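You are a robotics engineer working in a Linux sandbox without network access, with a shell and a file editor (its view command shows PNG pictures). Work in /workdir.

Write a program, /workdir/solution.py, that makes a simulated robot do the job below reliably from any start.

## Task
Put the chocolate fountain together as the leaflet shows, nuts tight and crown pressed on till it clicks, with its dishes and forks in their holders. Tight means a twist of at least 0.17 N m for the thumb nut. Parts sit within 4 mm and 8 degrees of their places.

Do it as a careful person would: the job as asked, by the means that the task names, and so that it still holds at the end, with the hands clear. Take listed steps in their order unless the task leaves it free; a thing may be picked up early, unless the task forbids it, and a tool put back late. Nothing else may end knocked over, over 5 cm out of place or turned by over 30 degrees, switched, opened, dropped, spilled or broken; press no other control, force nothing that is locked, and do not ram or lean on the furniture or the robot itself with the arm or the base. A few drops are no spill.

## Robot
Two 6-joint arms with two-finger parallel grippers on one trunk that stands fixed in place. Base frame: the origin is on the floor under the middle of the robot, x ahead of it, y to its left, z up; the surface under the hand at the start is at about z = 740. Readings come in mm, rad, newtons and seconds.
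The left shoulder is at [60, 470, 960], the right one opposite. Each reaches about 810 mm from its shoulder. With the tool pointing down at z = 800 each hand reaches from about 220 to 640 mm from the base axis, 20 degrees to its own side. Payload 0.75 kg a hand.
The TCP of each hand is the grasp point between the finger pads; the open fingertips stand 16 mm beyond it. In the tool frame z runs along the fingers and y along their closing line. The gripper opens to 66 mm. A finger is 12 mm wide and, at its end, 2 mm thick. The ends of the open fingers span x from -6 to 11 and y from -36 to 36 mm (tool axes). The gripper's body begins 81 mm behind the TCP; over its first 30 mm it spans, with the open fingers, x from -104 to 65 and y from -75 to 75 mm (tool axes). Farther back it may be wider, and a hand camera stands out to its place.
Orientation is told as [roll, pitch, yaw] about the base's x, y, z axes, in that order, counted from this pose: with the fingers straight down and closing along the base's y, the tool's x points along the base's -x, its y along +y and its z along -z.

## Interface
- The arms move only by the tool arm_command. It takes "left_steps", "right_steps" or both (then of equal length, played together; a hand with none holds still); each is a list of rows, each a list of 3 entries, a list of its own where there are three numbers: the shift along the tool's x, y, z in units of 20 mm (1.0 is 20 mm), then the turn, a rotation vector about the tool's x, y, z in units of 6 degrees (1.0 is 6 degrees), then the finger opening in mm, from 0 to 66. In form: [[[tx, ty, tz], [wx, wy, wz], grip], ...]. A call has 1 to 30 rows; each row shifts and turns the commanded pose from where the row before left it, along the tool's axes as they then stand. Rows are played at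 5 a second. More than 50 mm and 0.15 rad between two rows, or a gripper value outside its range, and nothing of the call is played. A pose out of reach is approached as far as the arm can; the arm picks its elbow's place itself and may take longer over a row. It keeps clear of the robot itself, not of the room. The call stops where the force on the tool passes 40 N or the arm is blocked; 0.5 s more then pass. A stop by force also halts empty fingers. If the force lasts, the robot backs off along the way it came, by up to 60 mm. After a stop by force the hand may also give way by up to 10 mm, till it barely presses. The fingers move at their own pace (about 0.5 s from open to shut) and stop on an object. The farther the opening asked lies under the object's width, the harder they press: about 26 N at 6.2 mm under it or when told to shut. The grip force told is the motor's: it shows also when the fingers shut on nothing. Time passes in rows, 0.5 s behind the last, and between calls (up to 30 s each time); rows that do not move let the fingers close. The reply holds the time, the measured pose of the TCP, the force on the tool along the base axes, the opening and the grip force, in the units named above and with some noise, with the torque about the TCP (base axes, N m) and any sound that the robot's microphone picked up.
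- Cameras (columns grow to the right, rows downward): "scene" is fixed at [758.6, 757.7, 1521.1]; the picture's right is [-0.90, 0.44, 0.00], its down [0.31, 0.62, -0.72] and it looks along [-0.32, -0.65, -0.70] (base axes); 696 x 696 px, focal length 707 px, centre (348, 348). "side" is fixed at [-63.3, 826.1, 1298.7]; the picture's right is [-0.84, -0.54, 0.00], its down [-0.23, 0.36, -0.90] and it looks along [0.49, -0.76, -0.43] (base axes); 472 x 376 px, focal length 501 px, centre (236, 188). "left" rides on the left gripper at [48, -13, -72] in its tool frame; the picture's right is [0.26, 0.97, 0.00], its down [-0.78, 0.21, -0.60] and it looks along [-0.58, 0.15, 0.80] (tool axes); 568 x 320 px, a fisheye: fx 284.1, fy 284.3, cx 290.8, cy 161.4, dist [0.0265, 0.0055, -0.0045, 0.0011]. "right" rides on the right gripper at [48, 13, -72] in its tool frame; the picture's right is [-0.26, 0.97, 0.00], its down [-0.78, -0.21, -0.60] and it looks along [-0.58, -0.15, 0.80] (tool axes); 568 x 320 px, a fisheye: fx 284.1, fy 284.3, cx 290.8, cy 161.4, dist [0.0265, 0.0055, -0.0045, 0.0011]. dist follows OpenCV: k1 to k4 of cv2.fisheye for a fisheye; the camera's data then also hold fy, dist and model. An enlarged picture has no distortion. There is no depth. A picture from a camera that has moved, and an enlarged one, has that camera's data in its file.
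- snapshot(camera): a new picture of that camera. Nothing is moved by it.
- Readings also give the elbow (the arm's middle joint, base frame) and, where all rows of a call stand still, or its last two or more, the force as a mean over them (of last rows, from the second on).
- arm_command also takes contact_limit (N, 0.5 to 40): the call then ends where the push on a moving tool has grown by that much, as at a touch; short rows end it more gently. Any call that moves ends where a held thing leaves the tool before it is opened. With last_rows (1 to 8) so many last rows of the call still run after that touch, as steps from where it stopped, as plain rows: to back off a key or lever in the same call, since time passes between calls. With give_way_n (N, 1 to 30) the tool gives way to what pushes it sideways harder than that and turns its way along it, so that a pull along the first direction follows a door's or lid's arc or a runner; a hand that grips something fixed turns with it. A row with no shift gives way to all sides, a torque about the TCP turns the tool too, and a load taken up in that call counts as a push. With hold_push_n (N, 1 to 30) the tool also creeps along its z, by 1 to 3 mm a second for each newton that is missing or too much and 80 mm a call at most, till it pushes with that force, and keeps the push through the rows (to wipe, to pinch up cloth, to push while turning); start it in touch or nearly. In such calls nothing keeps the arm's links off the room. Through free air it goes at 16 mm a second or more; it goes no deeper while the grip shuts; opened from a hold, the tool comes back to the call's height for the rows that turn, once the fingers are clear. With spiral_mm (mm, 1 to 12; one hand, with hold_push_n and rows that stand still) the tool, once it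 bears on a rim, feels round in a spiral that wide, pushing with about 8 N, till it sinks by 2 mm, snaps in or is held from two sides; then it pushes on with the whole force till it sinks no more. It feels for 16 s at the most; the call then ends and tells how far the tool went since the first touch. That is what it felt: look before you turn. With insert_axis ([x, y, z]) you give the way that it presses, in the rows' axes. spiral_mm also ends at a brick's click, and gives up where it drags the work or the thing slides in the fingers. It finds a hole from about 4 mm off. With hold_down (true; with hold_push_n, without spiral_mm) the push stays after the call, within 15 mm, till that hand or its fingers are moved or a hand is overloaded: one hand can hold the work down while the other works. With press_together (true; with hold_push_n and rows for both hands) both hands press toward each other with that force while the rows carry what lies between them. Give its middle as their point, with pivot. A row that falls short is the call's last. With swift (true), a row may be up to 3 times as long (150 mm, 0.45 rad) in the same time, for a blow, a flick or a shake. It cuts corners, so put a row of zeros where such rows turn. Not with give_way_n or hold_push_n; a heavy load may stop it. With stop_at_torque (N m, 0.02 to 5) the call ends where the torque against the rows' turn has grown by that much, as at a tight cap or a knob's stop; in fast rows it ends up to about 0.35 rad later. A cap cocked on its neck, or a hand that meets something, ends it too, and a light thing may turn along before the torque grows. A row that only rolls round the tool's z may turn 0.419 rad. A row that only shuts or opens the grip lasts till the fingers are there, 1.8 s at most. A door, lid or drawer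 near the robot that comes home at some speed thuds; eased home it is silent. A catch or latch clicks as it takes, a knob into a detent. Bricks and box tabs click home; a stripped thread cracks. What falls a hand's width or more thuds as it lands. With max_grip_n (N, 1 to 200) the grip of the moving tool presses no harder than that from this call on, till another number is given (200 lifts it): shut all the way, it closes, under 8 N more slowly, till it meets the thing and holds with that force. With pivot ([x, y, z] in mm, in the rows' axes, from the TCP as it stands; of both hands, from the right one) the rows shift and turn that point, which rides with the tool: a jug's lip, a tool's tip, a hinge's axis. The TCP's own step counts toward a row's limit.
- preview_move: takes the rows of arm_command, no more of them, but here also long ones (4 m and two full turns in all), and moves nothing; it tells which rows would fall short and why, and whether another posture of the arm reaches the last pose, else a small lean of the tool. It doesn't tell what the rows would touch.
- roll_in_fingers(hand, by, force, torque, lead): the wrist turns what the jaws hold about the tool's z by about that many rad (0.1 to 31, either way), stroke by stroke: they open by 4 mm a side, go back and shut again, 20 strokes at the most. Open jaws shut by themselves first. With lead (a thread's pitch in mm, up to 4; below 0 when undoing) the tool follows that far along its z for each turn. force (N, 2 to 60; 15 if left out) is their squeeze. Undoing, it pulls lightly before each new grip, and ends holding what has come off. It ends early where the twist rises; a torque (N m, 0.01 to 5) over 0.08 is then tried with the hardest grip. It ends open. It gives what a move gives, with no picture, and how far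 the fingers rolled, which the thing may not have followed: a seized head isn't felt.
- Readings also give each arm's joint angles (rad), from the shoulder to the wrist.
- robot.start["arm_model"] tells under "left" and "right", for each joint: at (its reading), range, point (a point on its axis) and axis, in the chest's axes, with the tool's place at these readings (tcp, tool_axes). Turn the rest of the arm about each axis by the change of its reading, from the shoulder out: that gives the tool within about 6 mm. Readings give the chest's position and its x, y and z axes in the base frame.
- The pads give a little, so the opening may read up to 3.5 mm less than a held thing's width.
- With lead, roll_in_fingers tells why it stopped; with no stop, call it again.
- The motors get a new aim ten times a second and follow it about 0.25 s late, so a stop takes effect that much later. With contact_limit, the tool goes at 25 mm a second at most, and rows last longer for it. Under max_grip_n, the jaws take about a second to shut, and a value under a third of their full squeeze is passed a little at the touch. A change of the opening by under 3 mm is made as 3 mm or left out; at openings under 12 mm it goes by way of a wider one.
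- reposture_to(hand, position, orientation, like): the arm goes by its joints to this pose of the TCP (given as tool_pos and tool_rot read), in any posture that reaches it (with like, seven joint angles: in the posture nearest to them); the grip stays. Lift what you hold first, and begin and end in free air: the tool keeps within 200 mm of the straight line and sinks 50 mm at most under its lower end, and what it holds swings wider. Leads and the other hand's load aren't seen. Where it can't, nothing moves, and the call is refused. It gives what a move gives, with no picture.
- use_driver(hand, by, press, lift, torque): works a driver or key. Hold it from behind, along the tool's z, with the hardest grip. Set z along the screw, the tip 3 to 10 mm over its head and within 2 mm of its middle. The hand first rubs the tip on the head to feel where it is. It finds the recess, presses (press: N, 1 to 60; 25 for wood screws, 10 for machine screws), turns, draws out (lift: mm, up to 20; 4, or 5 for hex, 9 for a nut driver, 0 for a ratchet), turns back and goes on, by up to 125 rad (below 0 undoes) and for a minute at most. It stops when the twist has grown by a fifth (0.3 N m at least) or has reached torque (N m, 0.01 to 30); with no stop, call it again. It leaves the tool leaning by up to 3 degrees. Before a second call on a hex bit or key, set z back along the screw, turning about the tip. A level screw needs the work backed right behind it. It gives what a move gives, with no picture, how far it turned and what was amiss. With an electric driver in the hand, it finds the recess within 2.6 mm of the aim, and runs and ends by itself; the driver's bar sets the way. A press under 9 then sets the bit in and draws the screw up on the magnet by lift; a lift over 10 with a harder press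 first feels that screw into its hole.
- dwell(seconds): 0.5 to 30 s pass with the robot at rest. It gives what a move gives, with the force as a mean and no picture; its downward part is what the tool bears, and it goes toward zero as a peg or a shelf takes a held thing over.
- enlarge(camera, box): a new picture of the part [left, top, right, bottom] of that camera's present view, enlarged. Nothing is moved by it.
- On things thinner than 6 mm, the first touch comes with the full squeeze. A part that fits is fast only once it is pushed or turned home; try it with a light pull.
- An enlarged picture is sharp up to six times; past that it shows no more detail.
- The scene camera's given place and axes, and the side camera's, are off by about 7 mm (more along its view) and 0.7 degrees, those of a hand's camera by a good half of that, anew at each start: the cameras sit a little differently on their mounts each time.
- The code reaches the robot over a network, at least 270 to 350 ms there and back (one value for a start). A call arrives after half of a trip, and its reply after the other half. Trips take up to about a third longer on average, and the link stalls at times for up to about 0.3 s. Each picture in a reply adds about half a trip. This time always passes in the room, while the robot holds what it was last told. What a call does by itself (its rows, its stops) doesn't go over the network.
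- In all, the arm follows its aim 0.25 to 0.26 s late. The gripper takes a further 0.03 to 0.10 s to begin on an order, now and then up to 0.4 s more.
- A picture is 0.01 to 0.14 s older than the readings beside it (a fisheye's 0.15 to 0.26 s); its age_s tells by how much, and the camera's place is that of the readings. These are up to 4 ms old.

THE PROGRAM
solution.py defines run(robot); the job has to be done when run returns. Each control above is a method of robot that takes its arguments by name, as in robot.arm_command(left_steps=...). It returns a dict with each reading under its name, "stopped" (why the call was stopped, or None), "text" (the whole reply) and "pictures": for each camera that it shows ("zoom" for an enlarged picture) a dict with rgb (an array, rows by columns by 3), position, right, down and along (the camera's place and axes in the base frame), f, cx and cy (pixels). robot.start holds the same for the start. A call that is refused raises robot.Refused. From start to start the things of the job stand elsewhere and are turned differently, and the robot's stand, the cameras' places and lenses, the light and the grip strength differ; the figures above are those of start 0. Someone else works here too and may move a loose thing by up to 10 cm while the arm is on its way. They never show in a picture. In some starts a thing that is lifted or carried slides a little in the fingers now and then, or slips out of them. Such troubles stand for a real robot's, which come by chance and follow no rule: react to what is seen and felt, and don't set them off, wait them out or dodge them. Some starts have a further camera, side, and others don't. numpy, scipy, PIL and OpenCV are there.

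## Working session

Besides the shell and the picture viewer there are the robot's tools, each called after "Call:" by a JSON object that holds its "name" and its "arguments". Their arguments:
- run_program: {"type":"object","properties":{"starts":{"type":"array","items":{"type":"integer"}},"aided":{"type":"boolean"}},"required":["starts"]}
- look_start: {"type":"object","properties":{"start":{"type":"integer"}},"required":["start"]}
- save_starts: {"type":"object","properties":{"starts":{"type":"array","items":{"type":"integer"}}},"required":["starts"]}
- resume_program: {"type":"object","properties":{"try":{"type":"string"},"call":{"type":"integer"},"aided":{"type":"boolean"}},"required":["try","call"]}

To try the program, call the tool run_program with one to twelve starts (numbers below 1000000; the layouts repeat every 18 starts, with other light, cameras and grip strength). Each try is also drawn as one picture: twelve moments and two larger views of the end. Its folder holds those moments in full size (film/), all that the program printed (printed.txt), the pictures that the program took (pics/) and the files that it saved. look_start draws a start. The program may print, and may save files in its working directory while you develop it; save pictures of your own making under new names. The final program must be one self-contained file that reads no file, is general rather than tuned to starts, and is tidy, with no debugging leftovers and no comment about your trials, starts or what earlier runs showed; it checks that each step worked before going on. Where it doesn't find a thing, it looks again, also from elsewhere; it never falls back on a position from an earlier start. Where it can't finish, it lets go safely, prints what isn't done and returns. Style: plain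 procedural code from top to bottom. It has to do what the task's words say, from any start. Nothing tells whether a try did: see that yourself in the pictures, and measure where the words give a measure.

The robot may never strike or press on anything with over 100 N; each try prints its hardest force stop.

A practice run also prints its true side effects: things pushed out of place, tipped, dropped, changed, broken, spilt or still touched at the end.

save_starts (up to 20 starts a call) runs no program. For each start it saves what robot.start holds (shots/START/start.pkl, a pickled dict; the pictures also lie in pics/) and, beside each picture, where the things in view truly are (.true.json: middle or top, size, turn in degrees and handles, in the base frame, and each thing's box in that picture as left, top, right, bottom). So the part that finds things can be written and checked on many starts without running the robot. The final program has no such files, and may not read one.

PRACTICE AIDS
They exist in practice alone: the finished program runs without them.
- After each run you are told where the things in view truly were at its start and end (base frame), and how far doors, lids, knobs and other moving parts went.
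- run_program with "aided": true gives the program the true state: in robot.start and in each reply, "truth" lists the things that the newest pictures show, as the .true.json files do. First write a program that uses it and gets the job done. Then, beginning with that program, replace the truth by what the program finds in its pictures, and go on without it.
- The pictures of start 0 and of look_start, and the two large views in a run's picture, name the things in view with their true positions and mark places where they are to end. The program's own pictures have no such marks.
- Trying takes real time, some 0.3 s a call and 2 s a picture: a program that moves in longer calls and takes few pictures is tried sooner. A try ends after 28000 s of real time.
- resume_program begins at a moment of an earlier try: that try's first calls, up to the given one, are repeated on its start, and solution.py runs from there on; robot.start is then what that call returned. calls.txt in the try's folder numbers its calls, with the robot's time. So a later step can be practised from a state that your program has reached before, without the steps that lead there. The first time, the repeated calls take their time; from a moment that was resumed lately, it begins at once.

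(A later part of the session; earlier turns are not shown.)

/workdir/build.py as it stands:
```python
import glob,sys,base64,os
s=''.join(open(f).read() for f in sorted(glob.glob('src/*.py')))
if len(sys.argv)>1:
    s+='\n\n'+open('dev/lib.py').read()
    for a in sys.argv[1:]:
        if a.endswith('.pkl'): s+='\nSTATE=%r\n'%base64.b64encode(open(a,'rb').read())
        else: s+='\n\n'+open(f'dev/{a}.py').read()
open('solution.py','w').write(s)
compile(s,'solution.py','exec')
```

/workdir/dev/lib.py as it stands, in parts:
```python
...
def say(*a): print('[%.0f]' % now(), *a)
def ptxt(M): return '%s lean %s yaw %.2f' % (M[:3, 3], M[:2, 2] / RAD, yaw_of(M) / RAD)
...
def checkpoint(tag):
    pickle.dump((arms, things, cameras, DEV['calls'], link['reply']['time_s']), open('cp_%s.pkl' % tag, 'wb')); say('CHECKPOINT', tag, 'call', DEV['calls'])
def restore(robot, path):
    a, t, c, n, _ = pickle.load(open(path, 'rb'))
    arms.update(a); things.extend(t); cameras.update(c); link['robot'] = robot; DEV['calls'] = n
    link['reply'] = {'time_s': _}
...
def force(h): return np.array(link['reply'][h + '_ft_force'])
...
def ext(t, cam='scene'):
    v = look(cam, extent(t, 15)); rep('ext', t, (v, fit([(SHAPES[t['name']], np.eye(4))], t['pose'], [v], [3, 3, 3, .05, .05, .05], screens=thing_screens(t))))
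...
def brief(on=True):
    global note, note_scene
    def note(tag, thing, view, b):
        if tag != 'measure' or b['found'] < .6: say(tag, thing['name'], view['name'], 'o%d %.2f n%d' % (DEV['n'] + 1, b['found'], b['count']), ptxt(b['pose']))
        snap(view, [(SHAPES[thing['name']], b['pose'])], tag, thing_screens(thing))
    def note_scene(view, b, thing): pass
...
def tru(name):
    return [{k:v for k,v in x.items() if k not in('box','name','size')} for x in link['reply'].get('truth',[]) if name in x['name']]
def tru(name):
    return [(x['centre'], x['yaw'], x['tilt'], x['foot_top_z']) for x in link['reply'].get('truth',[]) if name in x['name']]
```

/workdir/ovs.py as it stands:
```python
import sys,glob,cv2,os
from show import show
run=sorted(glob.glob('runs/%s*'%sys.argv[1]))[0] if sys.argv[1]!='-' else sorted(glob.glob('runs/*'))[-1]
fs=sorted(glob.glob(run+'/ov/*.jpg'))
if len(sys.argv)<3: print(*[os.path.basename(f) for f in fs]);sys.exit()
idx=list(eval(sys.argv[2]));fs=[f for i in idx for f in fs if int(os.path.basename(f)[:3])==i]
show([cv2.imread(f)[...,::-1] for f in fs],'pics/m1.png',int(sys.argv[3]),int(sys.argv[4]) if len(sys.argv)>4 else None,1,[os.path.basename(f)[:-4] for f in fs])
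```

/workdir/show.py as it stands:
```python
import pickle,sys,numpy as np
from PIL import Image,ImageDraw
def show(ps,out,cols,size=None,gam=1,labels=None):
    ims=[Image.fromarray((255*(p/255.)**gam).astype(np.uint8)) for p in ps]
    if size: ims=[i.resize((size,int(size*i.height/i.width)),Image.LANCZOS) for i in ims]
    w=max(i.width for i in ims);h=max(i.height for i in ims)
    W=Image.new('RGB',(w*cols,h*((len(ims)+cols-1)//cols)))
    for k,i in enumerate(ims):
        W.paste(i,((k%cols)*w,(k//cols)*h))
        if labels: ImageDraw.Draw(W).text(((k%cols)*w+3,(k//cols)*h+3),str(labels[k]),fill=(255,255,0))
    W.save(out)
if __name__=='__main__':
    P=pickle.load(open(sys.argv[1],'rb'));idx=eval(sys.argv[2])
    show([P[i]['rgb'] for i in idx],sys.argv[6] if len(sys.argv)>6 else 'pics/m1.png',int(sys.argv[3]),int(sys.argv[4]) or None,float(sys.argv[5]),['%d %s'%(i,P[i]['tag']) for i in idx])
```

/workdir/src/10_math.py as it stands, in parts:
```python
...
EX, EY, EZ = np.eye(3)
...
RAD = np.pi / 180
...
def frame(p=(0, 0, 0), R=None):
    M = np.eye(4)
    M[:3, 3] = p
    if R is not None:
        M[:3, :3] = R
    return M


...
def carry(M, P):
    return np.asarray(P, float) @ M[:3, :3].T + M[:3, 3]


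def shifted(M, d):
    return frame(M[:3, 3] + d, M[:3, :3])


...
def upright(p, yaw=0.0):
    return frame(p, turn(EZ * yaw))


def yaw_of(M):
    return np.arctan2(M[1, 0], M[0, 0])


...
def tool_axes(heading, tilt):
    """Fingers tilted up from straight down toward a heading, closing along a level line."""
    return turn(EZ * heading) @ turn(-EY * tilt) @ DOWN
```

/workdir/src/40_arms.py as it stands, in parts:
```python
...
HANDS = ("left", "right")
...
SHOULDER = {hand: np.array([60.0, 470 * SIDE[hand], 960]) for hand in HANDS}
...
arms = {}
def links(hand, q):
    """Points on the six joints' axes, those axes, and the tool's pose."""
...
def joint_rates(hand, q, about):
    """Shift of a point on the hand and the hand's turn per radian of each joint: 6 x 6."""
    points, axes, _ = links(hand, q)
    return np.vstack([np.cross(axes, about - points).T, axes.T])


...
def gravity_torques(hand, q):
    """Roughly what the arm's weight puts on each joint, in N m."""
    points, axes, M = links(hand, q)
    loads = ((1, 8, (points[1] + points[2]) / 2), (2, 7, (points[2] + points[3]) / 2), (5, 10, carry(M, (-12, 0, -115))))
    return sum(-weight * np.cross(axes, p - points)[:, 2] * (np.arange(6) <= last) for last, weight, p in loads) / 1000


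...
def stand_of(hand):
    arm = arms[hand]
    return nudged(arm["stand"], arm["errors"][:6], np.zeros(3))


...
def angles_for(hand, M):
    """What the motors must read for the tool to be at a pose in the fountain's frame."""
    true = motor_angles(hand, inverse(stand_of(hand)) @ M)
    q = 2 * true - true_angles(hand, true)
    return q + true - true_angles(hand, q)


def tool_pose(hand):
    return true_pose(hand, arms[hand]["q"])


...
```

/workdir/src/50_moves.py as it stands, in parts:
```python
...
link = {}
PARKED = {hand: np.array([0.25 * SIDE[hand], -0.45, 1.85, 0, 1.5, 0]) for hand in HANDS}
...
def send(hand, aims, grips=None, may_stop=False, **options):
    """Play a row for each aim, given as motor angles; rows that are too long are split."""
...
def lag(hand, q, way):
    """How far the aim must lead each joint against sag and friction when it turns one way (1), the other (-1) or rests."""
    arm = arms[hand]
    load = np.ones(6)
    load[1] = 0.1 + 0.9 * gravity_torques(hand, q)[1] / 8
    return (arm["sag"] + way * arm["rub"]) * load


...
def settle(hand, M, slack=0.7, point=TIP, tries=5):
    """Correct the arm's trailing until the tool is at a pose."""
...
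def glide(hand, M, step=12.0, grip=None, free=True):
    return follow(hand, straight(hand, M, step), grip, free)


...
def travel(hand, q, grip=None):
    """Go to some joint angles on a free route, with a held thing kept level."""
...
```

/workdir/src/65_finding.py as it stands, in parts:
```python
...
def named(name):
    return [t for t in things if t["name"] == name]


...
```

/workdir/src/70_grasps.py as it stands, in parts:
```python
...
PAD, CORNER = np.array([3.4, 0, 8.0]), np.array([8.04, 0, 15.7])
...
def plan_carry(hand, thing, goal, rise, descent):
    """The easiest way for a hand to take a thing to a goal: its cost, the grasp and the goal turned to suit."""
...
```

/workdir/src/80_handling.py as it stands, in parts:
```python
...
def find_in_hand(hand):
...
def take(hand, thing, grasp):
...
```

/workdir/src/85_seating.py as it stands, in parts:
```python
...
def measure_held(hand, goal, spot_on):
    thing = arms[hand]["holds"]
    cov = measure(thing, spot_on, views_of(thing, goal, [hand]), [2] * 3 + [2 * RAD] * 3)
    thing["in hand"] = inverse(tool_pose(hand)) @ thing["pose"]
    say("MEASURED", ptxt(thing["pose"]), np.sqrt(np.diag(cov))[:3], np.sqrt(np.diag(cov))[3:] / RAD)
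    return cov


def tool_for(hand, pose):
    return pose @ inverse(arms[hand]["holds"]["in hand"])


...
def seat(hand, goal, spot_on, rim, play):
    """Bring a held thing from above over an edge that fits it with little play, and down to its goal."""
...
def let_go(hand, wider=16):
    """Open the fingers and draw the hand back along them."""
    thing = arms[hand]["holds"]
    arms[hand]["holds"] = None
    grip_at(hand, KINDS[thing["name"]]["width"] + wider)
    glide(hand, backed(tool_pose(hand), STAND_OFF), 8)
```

Call:
{"name": "resume_program", "arguments": {"try": "runs/020_start0", "call": 150, "aided": true}}

```text
start 0: the program crashed; ended at 443 s after 100 calls; force stops 0; side effects: none; picture: runs/021_start0/film.png
truly, at the start (base frame, mm): fountain bowl middle [549.0, 384.0, 770.0], turned 89.0 degrees; fountain tower middle [319.0, 385.0, 837.0], turned -104.0 degrees; fountain auger middle [660.0, -30.0, 845.0], turned -90.0 degrees; large fountain tier middle [581.0, -239.0, 769.0], turned -93.0 degrees; medium fountain tier middle [602.0, -394.0, 769.0], turned -155.0 degrees; small fountain tier middle [425.0, -227.0, 769.0], turned 113.0 degrees; sprinkle dish middle [350.0, -40.0, 770.0], turned -90.0 degrees; sprinkle dish middle [306.0, -235.0, 770.0], turned 94.0 degrees; dipping fork middle [658.0, 208.0, 831.0], turned -90.0 degrees; dipping fork middle [660.0, 150.0, 831.0], turned -90.0 degrees; dipping fork middle [658.0, 88.0, 831.0], turned -90.0 degrees; dipping fork middle [659.0, 28.0, 831.0], turned -90.0 degrees; thumb nut middle [292.0, 195.0, 753.0], turned 79.0 degrees; thumb nut middle [308.0, 245.0, 759.0], turned -57.0 degrees; fountain crown middle [369.0, 241.0, 775.0], turned -37.0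 degrees; fountain base middle [515.0, 30.0, 798.0], turned -90.0 degrees
truly, at the end (base frame, mm): fountain bowl middle [516.0, 29.0, 840.0], turned 90.0 degrees; fountain tower middle [516.0, 31.0, 910.0], turned -90.0 degrees; fountain auger middle [517.0, 30.0, 921.0], turned -76.0 degrees; large fountain tier middle [517.0, 31.0, 886.0], turned 0.0 degrees; medium fountain tier middle [602.0, -394.0, 769.0], turned -155.0 degrees; small fountain tier middle [425.0, -227.0, 769.0], turned 113.0 degrees; sprinkle dish middle [350.0, -40.0, 770.0], turned -90.0 degrees; sprinkle dish middle [306.0, -235.0, 770.0], turned 94.0 degrees; dipping fork middle [659.0, 208.0, 831.0], turned -90.0 degrees; dipping fork middle [660.0, 150.0, 831.0], turned -90.0 degrees; dipping fork middle [659.0, 88.0, 831.0], turned -90.0 degrees; dipping fork middle [659.0, 28.0, 831.0], turned -90.0 degrees; thumb nut middle [291.0, 195.0, 753.0], turned 79.0 degrees; thumb nut middle [308.0, 245.0, 759.0], turned -57.0 degrees; fountain crown middle [369.0, 241.0, 775.0], turned -37.0 degrees; fountain base middle [515.0, 30.0, 798.0], turned -90.0 degrees
26] yaw 90.09 [0.13 0.24 0.16] [0.14 0.12 1.31]
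[364] MEASURED [  1.12  -0.28 156.73] lean [ 0.04 -0.09] yaw 90.15 [0.13 0.24 0.16] [0.14 0.12 1.31]
[374] peck aim [0. 0.] hover [-0.83  0.19 38.16] got [-1.26  0.42 30.37] 53] lean [-0.01 -0.02] yaw 90.13 [-0.3 -0.8 -2.1]
[377] MEASURED [  1.64   1.42 117.72] lean [-0.36 -0.34] yaw 90.27 [0.1  0.17 0.13] [0.14 0.12 1.31]
[382] MEASURED [  1.24   1.08 117.43] lean [-0.23  0.45] yaw 89.85 [0.11 0.18 0.13] [0.14 0.12 1.31]
[389] MEASURED [  0.67   0.17 158.32] lean [ 0.23 -0.03] yaw 90.07 [0.12 0.24 0.16] [0.14 0.12 1.31]
[393] MEASURED [  0.59  -0.46 156.18] lean [0.07 0.01] yaw 90.04 [0.12 0.23 0.16] [0.14 0.12 1.31]
[399] peck aim [0. 0.] hover [-0.11  0.22 38.43] got [-0.44  0.93 29.43] 59] lean [-0.15 -0.06] yaw 90.25 [ 1.5  2.8 -1.6]
[402] MEASURED [  1.17   1.02 117.62] lean [-0.55 -0.48] yaw 90.23 [0.11 0.18 0.13] [0.14 0.12 1.31]
[407] MEASURED [  1.35   1.48 117.38] lean [-0.3  -0.46] yaw 90.24 [0.11 0.19 0.14] [0.14 0.12 1.31]
[414] MEASURED [  0.63   0.48 159.67] lean [ 0.07 -0.14] yaw 89.94 [0.13 0.24 0.16] [0.14 0.12 1.31]
[418] MEASURED [  1.14   0.23 153.17] lean [0.09 0.17] yaw 90.24 [0.13 0.23 0.16] [0.14 0.12 1.31]
[425] peck aim [0. 0.] hover [-0.04  0.41 38.64] got [ 0.76  0.2  31.85] 01] lean [-0.07 -0.03] yaw 89.78 [-2.4 -1.6 -2.1]
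[428] MEASURED [  1.38   0.1  117.54] lean [-0.39 -0.35] yaw 89.91 [0.1  0.17 0.13] [0.13 0.12 1.31]
[432] MEASURED [  1.82   0.61 117.35] lean [-0.36 -0.31] yaw 90.01 [0.1  0.17 0.13] [0.14 0.12 1.31]
[438] the large tier does not go home
[438] [([517.0, 31.0, 932.0], 0.0, 0, [914.0, 949.0])]
[443] [([517.0, 31.0, 886.0], 0.0, 0, [869.0, 903.0])]
[443] CHECKPOINT large call 250
[443] medium tier inf
Traceback (most recent call last):
  File "solution.py", line 1556, in run
    try: main(Counting(robot))
         ~~~~^^^^^^^^^^^^^^^^^
  File "solution.py", line 1591, in main
    w=take(h,t,gr);say('width',w,tru(key))
  File "solution.py", line 1384, in take
    travel(hand, angles_for(hand, backed(thing["pose"] @ grasp, STAND_OFF)), spec["opening"])
                                         ~~~~~~~~~~~~~~^~~~~~~
ValueError: matmul: Input operand 1 does not have enough dimensions (has 0, gufunc core with signature (n?,k),(k,m?)->(n?,m?) requires 1)
```

```bash
cd /workdir && head -14 runs/021_start0/printed.txt | cut -c1-250; cat > dev/d6.py <<'E'
def main(robot):
    restore(robot,'/workdir/runs/021_start0/cp_large.pkl');brief()
    h='right'
    tw=named('tower')[0]['pose']
    named('large tier')[0]['pose']=frame(carry(tw,(0,0,44.2)))
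    for name,z,rim in (('medium tier',80.2,36),('small tier',116.2,33)):
        t=named(name)[0];key=name.split()[0]
        cost,gr,goal=plan_carry(h,t,frame(carry(tw,(0,0,z))),40,275-73-z);say(name,cost)
        w=take(h,t,gr);say('width',w,tru(key))
        glide(h,shifted(tool_pose(h),EZ*40),6,free=False);say(tru(key),force(h))
        find_in_hand(h)
        travel(h,angles_for(h,tool_for(h,shifted(goal,EZ*(275-73-z)))))
        sp=np.array([0,0,22.])
        measure_held(h,goal,sp);say(tru(key))
        if rim+7<200-73-z: 
            glide(h,tool_for(h,shifted(goal,EZ*(rim+7))),8)
        try: seat(h,goal,sp,rim,.55)
        except Trouble as e: say(e);return
        say(tru(key))
        let_go(h);say(tru(key))
        checkpoint(key)
    t=named('crown')[0]
    for h in HANDS: say(h,plan_carry(h,t,frame(carry(tw,(0,0,157))),40,45)[0])
E
python3 build.py d6
```

```text
[288] large tier 3.1761193028501524
[300] close large tier right o1 0.80 n254 [  67.18 -268.8     0.46] lean [-0.31 -0.14] yaw -3.00
[303] close large tier right o2 0.79 n220 [  67.01 -268.9     0.47] lean [-0.33 -0.11] yaw -3.00
[309] miss [-1.1  -0.94 -0.29]
[311] width 44.0 [([581.0, -239.0, 769.0], -93.0, 0, [752.0, 786.0])]
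[314] [([580.0, -239.0, 807.0], -93.0, 0, [790.0, 824.0])] [ 1.2  1.  -2.3]
[314] held large tier right o3 0.73 n188 [  65.8  -269.52   38.3 ] lean [-0.01  0.03] yaw -2.98
[323] MEASURED [  0.54  -0.67 273.91] lean [-0.03  0.35] yaw 90.18 [0.2  0.3  0.21] [0.15 0.13 1.31]
[323] [([516.0, 29.0, 1043.0], 0.0, 0, [1026.0, 1060.0])]
[333] MEASURED [ -0.27  -1.53 156.52] lean [0.01 0.4 ] yaw 90.01 [0.11 0.22 0.15] [0.14 0.12 1.31]
[337] MEASURED [  1.18  -0.45 155.88] lean [-0.27  0.  ] yaw 89.89 [0.11 0.21 0.15] [0.14 0.12 1.31]
[346] peck aim [0. 0.] hover [-0.97  0.74 38.31] got [-0.78  1.11 29.79] 94] lean [ 0.13 -0.  ] yaw 90.36 [-1.9 -2.7 -1.7]
[349] MEASURED [  1.42   1.71 117.18] lean [-0.   -0.06] yaw 90.22 [0.1  0.17 0.13] [0.14 0.12 1.31]
[353] MEASURED [  1.6    1.3  117.14] lean [0.11 0.3 ] yaw 89.95 [0.11 0.18 0.14] [0.14 0.12 1.31]
```

Call:
{"name": "resume_program", "arguments": {"try": "runs/021_start0", "call": 250, "aided": true}}

```text
start 0: the program ran to its end; ended at 562 s after 68 calls; force stops 0; side effects: none; picture: runs/022_start0/film.png
truly, at the start (base frame, mm): fountain bowl middle [549.0, 384.0, 770.0], turned 89.0 degrees; fountain tower middle [319.0, 385.0, 837.0], turned -104.0 degrees; fountain auger middle [660.0, -30.0, 845.0], turned -90.0 degrees; large fountain tier middle [581.0, -239.0, 769.0], turned -93.0 degrees; medium fountain tier middle [602.0, -394.0, 769.0], turned -155.0 degrees; small fountain tier middle [425.0, -227.0, 769.0], turned 113.0 degrees; sprinkle dish middle [350.0, -40.0, 770.0], turned -90.0 degrees; sprinkle dish middle [306.0, -235.0, 770.0], turned 94.0 degrees; dipping fork middle [658.0, 208.0, 831.0], turned -90.0 degrees; dipping fork middle [660.0, 150.0, 831.0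], turned -90.0 degrees; dipping fork middle [658.0, 88.0, 831.0], turned -90.0 degrees; dipping fork middle [659.0, 28.0, 831.0], turned -90.0 degrees; thumb nut middle [292.0, 195.0, 753.0], turned 79.0 degrees; thumb nut middle [308.0, 245.0, 759.0], turned -57.0 degrees; fountain crown middle [369.0, 241.0, 775.0], turned -37.0 degrees; fountain base middle [515.0, 30.0, 798.0], turned -90.0 degrees
truly, at the end (base frame, mm): fountain bowl middle [516.0, 29.0, 840.0], turned 90.0 degrees; fountain tower middle [516.0, 31.0, 910.0], turned -90.0 degrees; fountain auger middle [517.0, 30.0, 921.0], turned -76.0 degrees; large fountain tier middle [517.0, 31.0, 886.0], turned 0.0 degrees; medium fountain tier middle [517.0, 31.0, 922.0], turned -89.0 degrees; small fountain tier middle [516.0, 31.0, 958.0], turned 61.0 degrees; sprinkle dish middle [350.0, -40.0, 770.0], turned -90.0 degrees; sprinkle dish middle [306.0, -235.0, 770.0], turned 94.0 degrees; dipping fork middle [659.0, 208.0, 831.0], turned -90.0 degrees; dipping fork middle [660.0, 150.0, 831.0], turned -90.0 degrees; dipping fork middle [659.0, 88.0, 831.0], turned -90.0 degrees; dipping fork middle [659.0, 28.0, 831.0], turned -90.0 degrees; thumb nut middle [291.0, 195.0, 753.0], turned 79.0 degrees; thumb nut middle [308.0, 245.0, 759.0], turned -57.0 degrees; fountain crown middle [369.0, 241.0, 775.0], turned -37.0 degrees; fountain base middle [515.0, 30.0, 798.0], turned -90.0 degrees
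254052417782
[452] close medium tier right o1 0.86 n204 [  88.09 -424.42    0.11] lean [-0.22 -0.07] yaw -65.00
[455] close medium tier right o2 0.77 n198 [  87.96 -424.33    0.04] lean [-0.23 -0.13] yaw -65.00
[460] miss [1.93 0.58 0.39]
[462] width 39.4 [([602.0, -393.0, 769.0], -155.0, 0, [752.0, 786.0])]
[465] [([603.0, -393.0, 809.0], -155.0, 0, [792.0, 827.0])] [ 1.7 -0.6 -1.8]
[465] held medium tier right o3 0.71 n168 [  89.17 -423.44   40.26] lean [-0.44 -0.38] yaw -65.33
[471] MEASURED [ -1.59   0.69 273.36] lean [0.37 0.16] yaw 0.06 [0.18 0.25 0.21] [0.22 0.19 1.31]
[471] [([513.0, 32.0, 1043.0], -89.0, 0, [1026.0, 1060.0])]
[478] MEASURED [  0.02   0.12 198.29] lean [-0.2  -0.14] yaw 0.08 [0.15 0.24 0.17] [0.22 0.19 1.31]
[484] MEASURED [  0.56   0.17 193.35] lean [-0.09 -0.08] yaw 0.08 [0.14 0.23 0.17] [0.2  0.19 1.31]
[493] peck aim [0. 0.] hover [ 0.34  0.32 40.51] got [-1.02  0.72 27.06] 80.41] lean [0.36 0.09] yaw 0.12 [-1.  -1.6 -2.2]
[496] MEASURED [  1.91   0.64 153.1 ] lean [0.18 0.19] yaw 0.17 [0.12 0.15 0.15] [0.23 0.2  1.31]
[496] [([517.0, 31.0, 922.0], -89.0, 0, [905.0, 939.0])]
[503] [([517.0, 31.0, 922.0], -89.0, 0, [905.0, 939.0])]
[503] CHECKPOINT medium call 284
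[503] small tier 2.388768006810438
[513] close small tier right o16 0.81 n214 [ -89.54 -257.35   -0.71] lean [-0.08 -0.04] yaw -157.00
[516] close small tier right o17 0.79 n214 [ -89.41 -257.24   -0.84] lean [-0.13  0.09] yaw -157.00
[521] miss [ 2.17 -0.6   0.43]
[523] width 34.1 [([427.0, -226.0, 769.0], 113.0, 0, [752.0, 786.0])]
[526] [([429.0, -226.0, 810.0], 113.0, 1, [793.0, 828.0])] [-0.4 -0.7  0.4]
[526] held small tier right o18 0.79 n200 [ -85.56 -256.54   40.51] lean [-1.31 -0.03] yaw -157.36
[533] MEASURED [  1.61  -0.25 269.72] lean [ 0.67 -0.05] yaw 150.11 [0.14 0.2  0.16] [0.23 0.21 1.31]
[533] [([517.0, 30.0, 1039.0], 61.0, 1, [1021.0, 1057.0])]
[538] MEASURED [  0.    -0.52 235.57] lean [-0.29 -0.41] yaw 149.96 [0.13 0.18 0.14] [0.23 0.21 1.31]
[543] MEASURED [  2.14   0.61 227.6 ] lean [-0.12 -0.19] yaw 149.98 [0.14 0.25 0.18] [0.23 0.2  1.31]
[552] peck aim [0. 0.] hover [ 0.16 -0.01 34.61] got [-1.14  0.29 28.38] .74] lean [0.08 0.04] yaw 150.37 [-4.7 -5.  -2.5]
[555] MEASURED [  0.69   0.28 189.37] lean [0.03 0.38] yaw 150.50 [0.11 0.2  0.12] [0.24 0.19 1.31]
[555] [([516.0, 31.0, 958.0], 61.0, 0, [941.0, 975.0])]
[562] [([516.0, 31.0, 958.0], 61.0, 0, [941.0, 975.0])]
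[562] CHECKPOINT small call 318
[562] left 2.2759400234275895
[562] right inf
```

```bash
cd /workdir; cat >> dev/lib.py <<'E'
def jt(h):
    q=arms[h]['q'];M=links(h,q)[2];J=joint_rates(h,q,M[:3,3]);r=link['reply']
    return J[:3].T@np.array(r[h+'_ft_force'])/1000+J[3:].T@np.array(r[h+'_wrist_torque'])
E
cat > dev/d6.py <<'E'
LOG=[]
_read=read
def read(reply):
    r=_read(reply)
    if 'aim' in arms['left'] and 'left_ft_force' in reply:
        h='left';LOG.append((arms[h]['q'],arms[h]['aim'],jt(h),gravity_torques(h,arms[h]['q']),force(h)));pickle.dump(LOG,open('log.pkl','wb'))
    return r
def main(robot):
    restore(robot,'/workdir/runs/022_start0/cp_small.pkl');brief()
    travel('right',PARKED['right'])
    h='left'
    tw=named('tower')[0]['pose']
    t=named('crown')[0];key='crown'
    cost,gr,goal=plan_carry(h,t,frame(carry(tw,(0,0,157))),40,45);say(cost)
    w=take(h,t,gr);say('width',w,tru(key))
    glide(h,shifted(tool_pose(h),EZ*40),6,free=False);say(tru(key),force(h))
    find_in_hand(h)
    travel(h,angles_for(h,tool_for(h,shifted(goal,EZ*45))))
    sp=np.array([0,0,0.])
    for z in (40,37):
        settle(h,tool_for(h,shifted(goal,EZ*z)),1.,carry(t['in hand'],sp),2)
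        measure_held(h,goal,sp);say(tru(key))
    glide(h,tool_for(h,shifted(goal,EZ*20)),4,free=False)
    settle(h,tool_for(h,shifted(goal,EZ*16)),.7,carry(t['in hand'],sp),3)
    measure_held(h,goal,sp);say(tru(key))
    checkpoint('crown0')
    for z in (10,5,0,-5,-10,-15,-20,-25,-30):
        glide(h,tool_for(h,shifted(goal,EZ*z)),5,free=False);say(z,ptxt(t['pose']),force(h),tru(key))
    measure_held(h,goal,sp)
    print(link['reply']['text'][:1500])
E
python3 build.py d6
```

```text
(no output)
```

Call:
{"name": "resume_program", "arguments": {"try": "runs/022_start0", "call": 318, "aided": true}}

```text
start 0: the program ran to its end; ended at 637 s after 40 calls; force stops 0; side effects: cf crown is still touched; picture: runs/023_start0/film.png
truly, at the start (base frame, mm): fountain bowl middle [549.0, 384.0, 770.0], turned 89.0 degrees; fountain tower middle [319.0, 385.0, 837.0], turned -104.0 degrees; fountain auger middle [660.0, -30.0, 845.0], turned -90.0 degrees; large fountain tier middle [581.0, -239.0, 769.0], turned -93.0 degrees; medium fountain tier middle [602.0, -394.0, 769.0], turned -155.0 degrees; small fountain tier middle [425.0, -227.0, 769.0], turned 113.0 degrees; sprinkle dish middle [350.0, -40.0, 770.0], turned -90.0 degrees; sprinkle dish middle [306.0, -235.0, 770.0], turned 94.0 degrees; dipping fork middle [658.0, 208.0, 831.0], turned -90.0 degrees; dipping fork middle [660.0, 150.0, 831.0], turned -90.0 degrees; dipping fork middle [658.0, 88.0, 831.0], turned -90.0 degrees; dipping fork middle [659.0, 28.0, 831.0], turned -90.0 degrees; thumb nut middle [292.0, 195.0, 753.0], turned 79.0 degrees; thumb nut middle [308.0, 245.0, 759.0], turned -57.0 degrees; fountain crown middle [369.0, 241.0, 775.0], turned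 -37.0 degrees; fountain base middle [515.0, 30.0, 798.0], turned -90.0 degrees
truly, at the end (base frame, mm): fountain bowl middle [516.0, 29.0, 840.0], turned 90.0 degrees; fountain tower middle [517.0, 30.0, 910.0], turned -90.0 degrees; fountain auger middle [517.0, 30.0, 921.0], turned -76.0 degrees; large fountain tier middle [517.0, 31.0, 886.0], turned 0.0 degrees; medium fountain tier middle [518.0, 31.0, 922.0], turned -89.0 degrees; small fountain tier middle [517.0, 30.0, 958.0], turned 61.0 degrees; sprinkle dish middle [350.0, -40.0, 770.0], turned -90.0 degrees; sprinkle dish middle [306.0, -235.0, 770.0], turned 94.0 degrees; dipping fork middle [659.0, 207.0, 831.0], turned -91.0 degrees; dipping fork middle [660.0, 150.0, 831.0], turned -90.0 degrees; dipping fork middle [659.0, 87.0, 831.0], turned -91.0 degrees; dipping fork middle [659.0, 27.0, 831.0], turned -91.0 degrees; thumb nut middle [291.0, 195.0, 753.0], turned 79.0 degrees; thumb nut middle [308.0, 245.0, 759.0], turned -57.0 degrees; fountain crown middle [518.0, 30.0, 1008.0], turned 45.0 degrees; fountain base middle [515.0, 30.0, 798.0], turned -90.0 degrees
ft o11 0.59 n147 [  2.46  -1.06 244.63] lean [ 1.61 -1.26] yaw 134.98
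[613] MEASURED [  1.73  -0.58 245.7 ] lean [-0.12 -0.07] yaw 135.04 [0.13 0.19 0.15] [0.31 0.2  1.31]
[613] [([517.0, 30.0, 1021.0], 45.0, 0, [998.0, 1044.0])]
[613] CHECKPOINT crown0 call 346
[617] 10 [  0.65  -0.52 239.2 ] lean [0.08 0.13] yaw 134.93 [-0.3  0.6 -3. ] [([516.0, 31.0, 1015.0], 45.0, 0, [992.0, 1038.0])]
[619] 5 [  1.03  -0.83 237.93] lean [-0.05  0.32] yaw 135.01 [-1.8  1.3 -2.3] [([516.0, 30.0, 1013.0], 45.0, 1, [990.0, 1036.0])]
[621] 0 [  2.25  -0.91 233.77] lean [-0.44  0.42] yaw 134.98 [-1.1 -0.2  2.2] [([517.0, 30.0, 1009.0], 45.0, 0, [986.0, 1032.0])]
[622] -5 [  2.79  -1.66 233.83] lean [-0.72  0.7 ] yaw 135.10 [-1.7  1.8  3.9] [([517.0, 30.0, 1009.0], 45.0, 0, [986.0, 1032.0])]
[625] -10 [  3.7   -1.91 232.73] lean [-1.31  1.17] yaw 135.18 [ 1.6 -2.8  5.6] [([517.0, 30.0, 1008.0], 45.0, 1, [985.0, 1032.0])]
[627] -15 [  4.41  -2.71 232.73] lean [-1.68  1.77] yaw 135.14 [ 2.1 -0.5  7.5] [([518.0, 30.0, 1008.0], 45.0, 1, [985.0, 1032.0])]
[629] -20 [  4.72  -2.72 232.68] lean [-1.89  1.96] yaw 135.42 [-0.8  1.3  9.4] [([518.0, 30.0, 1008.0], 45.0, 1, [985.0, 1032.0])]
[632] -25 [  4.89  -2.95 232.64] lean [-2.23  2.19] yaw 135.50 [-2.5  2.8  9.2] [([518.0, 30.0, 1008.0], 45.0, 1, [985.0, 1031.0])]
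[635] -30 [  6.11  -3.32 232.87] lean [-2.8   2.75] yaw 135.22 [-1.6  1.4 11.5] [([518.0, 30.0, 1008.0], 45.0, 1, [985.0, 1032.0])]
[635] measure crown left o14 0.48 n164 [  3.96  -1.56 234.06] lean [-5.1   3.57] yaw 135.20
[635] measure crown side o15 0.47 n62 [  5.21  -3.88 232.86] lean [-1.53  4.03] yaw 135.23
[635] MEASURED [  3.02  -1.5  232.33] lean [0.65 0.32] yaw 135.21 [0.6  1.13 0.89] [0.58 0.26 1.66]
time_s: 635.0
left_tool_pos: [519.4, 32.5, 1012.9]
left_tool_rot: [0.0, -0.836, -0.778]
left_ft_force: [-1.6, 1.4, 11.5]
left_wrist_torque: [-0.24, -0.14, -0.04]
left_width: 37.8
left_grip_force: 25.1
left_joint angles: [0.756, 0.478, 0.0, 1.267, 0.031, 0.562, -0.042]
left_elbow: [199.2, 338.8, 1198.9]
right_tool_pos: [320.8, -537.3, 1119.5]
right_tool_rot: [0.005, -0.257, -0.248]
right_ft_force: [0.0, 0.0, -0.5]
right_wrist_torque: [0.0, 0.03, -0.03]
right_width: 50.2
right_grip_force: 0.1
right_joint angles: [-0.258, -0.447, 0.0, 1.827, 0.007, 1.504, -0.01]
right_elbow: [-13.2, -451.0, 1256.0]
left joints allow a turn about the tool's z of: [2.967, -2.967]
chest position: [-0.1, -0.1, 959.9]
chest axes: [[1.0, 0.0, 0.0003], [0.0, 1.0, 0.0], [-0.0003, 0.0, 1.0]]
```

```bash
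cd /workdir && head -22 runs/023_start0/printed.txt | cut -c1-200; grep -c SOUND runs/023_start0/printed.txt; python3 ovs.py 023 "[1,2,3,7,8,10,11,13,14]" 3 400; cat > t12.py <<'E'
import pickle,numpy as np
np.set_printoptions(suppress=True,precision=3,linewidth=200)
L=pickle.load(open('runs/023_start0/log.pkl','rb'))
q,aim,tau,g,F=[np.array(x) for x in zip(*L)]
for j in range(6):
    A=np.column_stack([(aim-q)[:,j],g[:,j],np.ones(len(q))]) if 0<j<5 else np.column_stack([(aim-q)[:,j],np.ones(len(q))])
    c,*_=np.linalg.lstsq(A,tau[:,j],rcond=None);print(j,c,np.std(A@c-tau[:,j]),np.std(tau[:,j]))
print(np.hstack([(aim-q)*1000,tau,F])[-12:])
E
python3 t12.py
```

```text
[568] 2.2759400234275895
[576] close crown left o1 0.62 n240 [-146.34  211.02   -0.76] lean [ 0.03 -0.14] yaw 53.00
[579] close crown left o2 0.65 n232 [-146.48  210.76   -1.13] lean [ 0.12 -0.03] yaw 53.00
[584] miss [-0.03 -0.48  0.91]
[586] width 38.1 [([370.0, 241.0, 775.0], -37.0, 0, [752.0, 798.0])]
[589] [([371.0, 240.0, 817.0], -37.0, 0, [794.0, 840.0])] [ 0.9 -0.7 -0.5]
[589] held crown left o3 0.79 n218 [-144.19  210.23   41.22] lean [-0.33  0.13] yaw 52.86
[600] MEASURED [  2.31   1.47 267.74] lean [ 0.79 -0.49] yaw 134.93 [0.15 0.22 0.17] [0.29 0.21 1.31]
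[600] [([518.0, 32.0, 1042.0], 45.0, 1, [1019.0, 1066.0])]
[606] MEASURED [  0.54   0.43 265.6 ] lean [ 0.45 -0.51] yaw 134.89 [0.14 0.21 0.16] [0.29 0.2  1.31]
[606] [([516.0, 31.0, 1041.0], 45.0, 0, [1017.0, 1064.0])]
[613] measure crown left o11 0.59 n147 [  2.46  -1.06 244.63] lean [ 1.61 -1.26] yaw 134.98
[613] MEASURED [  1.73  -0.58 245.7 ] lean [-0.12 -0.07] yaw 135.04 [0.13 0.19 0.15] [0.31 0.2  1.31]
[613] [([517.0, 30.0, 1021.0], 45.0, 0, [998.0, 1044.0])]
[613] CHECKPOINT crown0 call 346
[617] 10 [  0.65  -0.52 239.2 ] lean [0.08 0.13] yaw 134.93 [-0.3  0.6 -3. ] [([516.0, 31.0, 1015.0], 45.0, 0, [992.0, 1038.0])]
[619] 5 [  1.03  -0.83 237.93] lean [-0.05  0.32] yaw 135.01 [-1.8  1.3 -2.3] [([516.0, 30.0, 1013.0], 45.0, 1, [990.0, 1036.0])]
[621] 0 [  2.25  -0.91 233.77] lean [-0.44  0.42] yaw 134.98 [-1.1 -0.2  2.2] [([517.0, 30.0, 1009.0], 45.0, 0, [986.0, 1032.0])]
[622] -5 [  2.79  -1.66 233.83] lean [-0.72  0.7 ] yaw 135.10 [-1.7  1.8  3.9] [([517.0, 30.0, 1009.0], 45.0, 0, [986.0, 1032.0])]
[625] -10 [  3.7   -1.91 232.73] lean [-1.31  1.17] yaw 135.18 [ 1.6 -2.8  5.6] [([517.0, 30.0, 1008.0], 45.0, 1, [985.0, 1032.0])]
[627] -15 [  4.41  -2.71 232.73] lean [-1.68  1.77] yaw 135.14 [ 2.1 -0.5  7.5] [([518.0, 30.0, 1008.0], 45.0, 1, [985.0, 1032.0])]
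[629] -20 [  4.72  -2.72 232.68] lean [-1.89  1.96] yaw 135.42 [-0.8  1.3  9.4] [([518.0, 30.0, 1008.0], 45.0, 1, [985.0, 1032.0])]
0
0 [-23.359  -0.081] 0.3542490224491372 0.35958106288201547
1 [-254.911   -1.025    0.945] 0.8569837138502463 2.754549154242058
2 [-270.132    0.132   -0.622] 1.2347172910812025 2.028225372937047
3 [ 4.882  0.343 -0.062] 0.08619672350318905 0.1016360853206814
4 [-116.106   -0.448   -0.14 ] 0.5137155453983572 0.8205736403536017
5 [-2.03  -0.009] 0.02576979195397491 0.027967270364214127
[[ -1.588 -33.988  -7.967   6.652  -2.603  -4.975  -0.231   0.977   0.584  -0.058   0.083  -0.029  -0.1    -0.5    -1.7  ]
 [  0.448 -32.613  -1.685   4.388  -9.225  -1.714  -0.914   1.011   1.467  -0.19    0.715  -0.015  -3.7     1.5    -2.2  ]
 [ -1.703 -35.577   1.141   6.329  -7.777  -5.899  -0.243   1.617   1.754  -0.058   0.745  -0.001  -2.5     1.9    -3.1  ]
 [ -1.484 -33.789  -5.045   9.954  -3.286  -7.778   0.142   1.691   1.258   0.072   0.341   0.025  -0.3     0.6    -3.   ]
 [ -1.436 -31.674   1.976   9.253  -8.415  -5.65   -0.203   1.188   1.263  -0.036   0.502   0.002  -1.8     1.3    -2.3  ]
 [ -1.941 -31.216   1.068   6.718  -1.922  -6.934  -0.581  -1.617  -1.034  -0.086  -0.401   0.031  -1.1    -0.2     2.2  ]
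 [ -1.051 -27.971   9.181   3.395  -6.222  -2.056   0.1    -2.715  -1.373   0.042  -0.316   0.015  -1.7     1.8     3.9  ]
 [ -1.124 -21.468   4.991   0.746   4.508   0.098  -0.603  -3.625  -3.275  -0.192  -1.47   -0.033   1.6    -2.8     5.6  ]
 [ -2.161 -15.847   6.386   6.965   9.338  -4.198   0.759  -4.886  -3.885   0.098  -1.581  -0.034   2.1    -0.5     7.5  ]
 [ -1.098 -10.615  11.817  -1.      3.815   6.721   0.226  -6.299  -4.141  -0.109  -1.427  -0.081  -0.8     1.3     9.4  ]
 [ -0.123  -4.353  14.577  -6.02    1.846  11.733   0.18   -6.315  -3.66   -0.08   -1.123  -0.063  -2.5     2.8     9.2  ]
 [ -2.785   2.519  13.514   4.937   9.815  -2.539  -0.097  -7.674  -4.971  -0.115  -1.681  -0.027  -1.6     1.4    11.5  ]]
```

View /workdir/pics/m1.png

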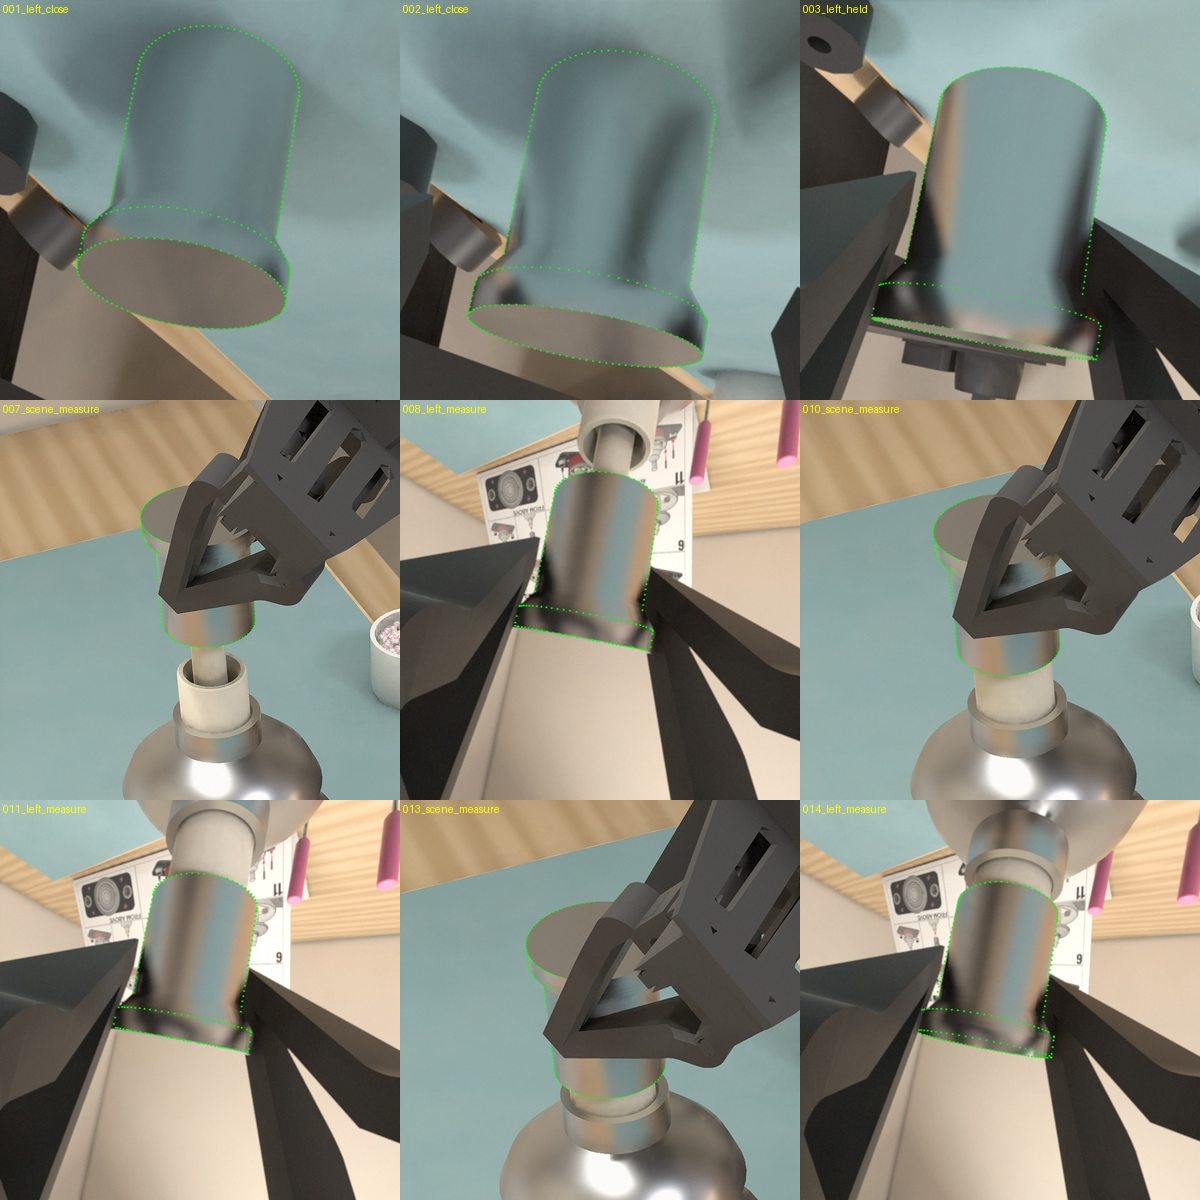

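```bash
cd /workdir && cat > dev/d6.py <<'E'
STIFFNESS=np.array([200,260,260,80,110,15.])
def main(robot):
    restore(robot,'/workdir/runs/023_start0/cp_crown0.pkl');brief()
    h='left'
    tw=named('tower')[0]['pose']
    t=named('crown')[0];key='crown'
    goal=upright(carry(tw,(0,0,160)),yaw_of(t['pose']));sp=np.zeros(3)
    glide(h,tool_for(h,shifted(goal,-EZ*4)),4,free=False)
    let_go(h);say(tru(key))
    t['pose']=goal
    top=carry(goal,(0,0,46))
    out=top-carry(stand_of(h),SHOULDER[h]);R=tool_axes(np.arctan2(out[1],out[0]),42*RAD)
    M=frame(top-R@CORNER,R);say(angles_for(h,M))
    glide(h,shifted(tool_pose(h),EZ*25),grip=0)
    glide(h,shifted(M,EZ*15))
    settle(h,shifted(M,EZ*5),1,CORNER,2)
    checkpoint('crown1')
    q=angles_for(h,M)
    J=joint_rates(h,q,carry(links(h,q)[2],CORNER))[:3]/1000
    for F in (0,5,10,13,16,19,22,25,28,31,34):
        r=send(h,[q+lag(h,q,0)+J.T@(-F*EZ)/STIFFNESS]*2,may_stop=True)
        say(F,carry(tool_pose(h),CORNER),force(h),tru(key),r['stopped'],[k for k in r if 'sound' in k])
        if 'click' in r['text']: print(r['text']);break
    send(h,list(np.linspace(arms[h]['aim'],q+lag(h,q,0),5)))
    glide(h,shifted(M,EZ*30));say(tru(key))
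    ext(t);ext(t,'side')
    checkpoint('crown2')
E
python3 build.py d6
```

```text
(no output)
```

Call:
{"name": "resume_program", "arguments": {"try": "runs/023_start0", "call": 346, "aided": true}}

```text
start 0: the program ran to its end; ended at 649 s after 22 calls; force stops 1, the hardest at 40 N; side effects: none; picture: runs/024_start0/film.png
truly, at the start (base frame, mm): fountain bowl middle [549.0, 384.0, 770.0], turned 89.0 degrees; fountain tower middle [319.0, 385.0, 837.0], turned -104.0 degrees; fountain auger middle [660.0, -30.0, 845.0], turned -90.0 degrees; large fountain tier middle [581.0, -239.0, 769.0], turned -93.0 degrees; medium fountain tier middle [602.0, -394.0, 769.0], turned -155.0 degrees; small fountain tier middle [425.0, -227.0, 769.0], turned 113.0 degrees; sprinkle dish middle [350.0, -40.0, 770.0], turned -90.0 degrees; sprinkle dish middle [306.0, -235.0, 770.0], turned 94.0 degrees; dipping fork middle [658.0, 208.0, 831.0], turned -90.0 degrees; dipping fork middle [660.0, 150.0, 831.0], turned -90.0 degrees; dipping fork middle [658.0, 88.0, 831.0], turned -90.0 degrees; dipping fork middle [659.0, 28.0, 831.0], turned -90.0 degrees; thumb nut middle [292.0, 195.0, 753.0], turned 79.0 degrees; thumb nut middle [308.0, 245.0, 759.0], turned -57.0 degrees; fountain crown middle [369.0, 241.0, 775.0], turned -37.0 degrees; fountain base middle [515.0, 30.0, 798.0], turned -90.0 degrees
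truly, at the end (base frame, mm): fountain bowl middle [516.0, 30.0, 840.0], turned 90.0 degrees; fountain tower middle [516.0, 31.0, 910.0], turned -90.0 degrees; fountain auger middle [517.0, 30.0, 921.0], turned -76.0 degrees; large fountain tier middle [516.0, 31.0, 886.0], turned 0.0 degrees; medium fountain tier middle [517.0, 32.0, 922.0], turned -89.0 degrees; small fountain tier middle [516.0, 31.0, 958.0], turned 61.0 degrees; sprinkle dish middle [350.0, -40.0, 770.0], turned -90.0 degrees; sprinkle dish middle [306.0, -235.0, 770.0], turned 94.0 degrees; dipping fork middle [659.0, 208.0, 831.0], turned -91.0 degrees; dipping fork middle [660.0, 150.0, 831.0], turned -90.0 degrees; dipping fork middle [659.0, 88.0, 831.0], turned -91.0 degrees; dipping fork middle [659.0, 28.0, 831.0], turned -91.0 degrees; thumb nut middle [291.0, 195.0, 753.0], turned 79.0 degrees; thumb nut middle [308.0, 245.0, 759.0], turned -57.0 degrees; fountain crown middle [516.0, 31.0, 1008.0], turned 44.0 degrees; fountain base middle [515.0, 30.0, 798.0], turned -90.0 degrees
[622] [([516.0, 30.0, 1009.0], 44.0, 0, [986.0, 1032.0])]
[622] [-0.76  0.52  1.03  0.01  0.88 -0.01]
[629] CHECKPOINT crown1 call 353
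[631] 0 [  0.57  -0.88 281.36] [ 3.6 -4.4  2.4] [([516.0, 30.0, 1009.0], 44.0, 0, [986.0, 1032.0])] None []
[632] 5 [  0.68  -0.58 280.96] [ 3.5 -4.9  8.4] [([516.0, 30.0, 1009.0], 44.0, 0, [986.0, 1032.0])] None []
[633] 10 [  0.39  -0.28 279.66] [ 2.8 -3.  11. ] [([516.0, 31.0, 1008.0], 44.0, 0, [985.0, 1031.0])] None []
[634] 13 [  0.39  -0.18 279.66] [ 5.5 -4.8 13.1] [([516.0, 31.0, 1008.0], 44.0, 0, [985.0, 1031.0])] None []
[636] 16 [  0.1    0.04 279.55] [ 7.1 -6.7 17.2] [([516.0, 31.0, 1008.0], 44.0, 0, [985.0, 1031.0])] None []
[637] 19 [ -0.13   0.03 279.54] [ 4.4 -4.8 18.7] [([515.0, 31.0, 1008.0], 44.0, 0, [985.0, 1031.0])] None []
[638] 22 [ -0.21   0.35 279.74] [ 2.  -2.7 20.2] [([515.0, 31.0, 1008.0], 44.0, 0, [985.0, 1031.0])] None []
[640] 25 [ -0.54   0.47 279.82] [ 7.6 -7.8 27.4] [([515.0, 31.0, 1008.0], 44.0, 0, [985.0, 1031.0])] None []
[641] 28 [ -0.64   0.57 279.82] [ 3.5 -4.5 27.1] [([515.0, 31.0, 1008.0], 44.0, 0, [985.0, 1031.0])] None []
[642] 31 [ -0.3    0.62 279.75] [ 6.4 -6.8 32.4] [([515.0, 31.0, 1008.0], 44.0, 0, [985.0, 1031.0])] None []
[644] 34 [ -1.31  -0.11 280.17] [-1.9  2.2 -1.3] [([516.0, 31.0, 1008.0], 44.0, 0, [985.0, 1031.0])] stopped in row 2 (left hand): the force on the tool passed its limit at 40 N (the readings are from after the stop); the commanded pose is now the measured one []
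[648] [([516.0, 31.0, 1008.0], 44.0, 0, [985.0, 1031.0])]
[648] ext scene v0 found 0.82 n 248 [  0.54   0.02 232.23] lean [0.03 0.08] yaw 135.04 sd [0.47 1.35 0.96] [0.29 0.22 2.86]
[648] ext side v1 found 0.66 n 146 [  1.25  -0.24 232.82] lean [-0.    0.02] yaw 135.04 sd [1.32 1.82 0.64] [0.38 0.32 2.86]
[648] CHECKPOINT crown2 call 368
```

```bash
cd /workdir && ls runs/024_start0; tail -30 runs/024_start0/calls.txt | cut -c1-250; grep -il "click" runs/*/calls.txt runs/*/printed.txt; grep -ih "sound\|heard\|thud\|microphone" runs/*/printed.txt runs/*/calls.txt | head
```

```text
calls.txt
cp_crown1.pkl
cp_crown2.pkl
film
film.png
ov
pics
printed.txt
solution.py
views.pkl
339 606.7 s enlarge
340 607.3 s enlarge
341 610.1 s arm_command
342 611.5 s arm_command
343 613.0 s arm_command
344 613.4 s enlarge
345 614.0 s enlarge
346 614.6 s enlarge
347 617.2 s arm_command
348 618.5 s arm_command
349 621.8 s arm_command
350 623.9 s arm_command
351 626.4 s arm_command
352 627.8 s arm_command
353 629.3 s arm_command
354 630.6 s arm_command
355 631.9 s arm_command
356 633.2 s arm_command
357 634.4 s arm_command
358 635.7 s arm_command
359 637.0 s arm_command
360 638.2 s arm_command
361 639.5 s arm_command
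362 640.8 s arm_command
363 642.1 s arm_command
364 643.5 s arm_command
365 645.4 s arm_command
366 647.5 s arm_command
367 647.8 s enlarge
368 648.5 s enlarge
```

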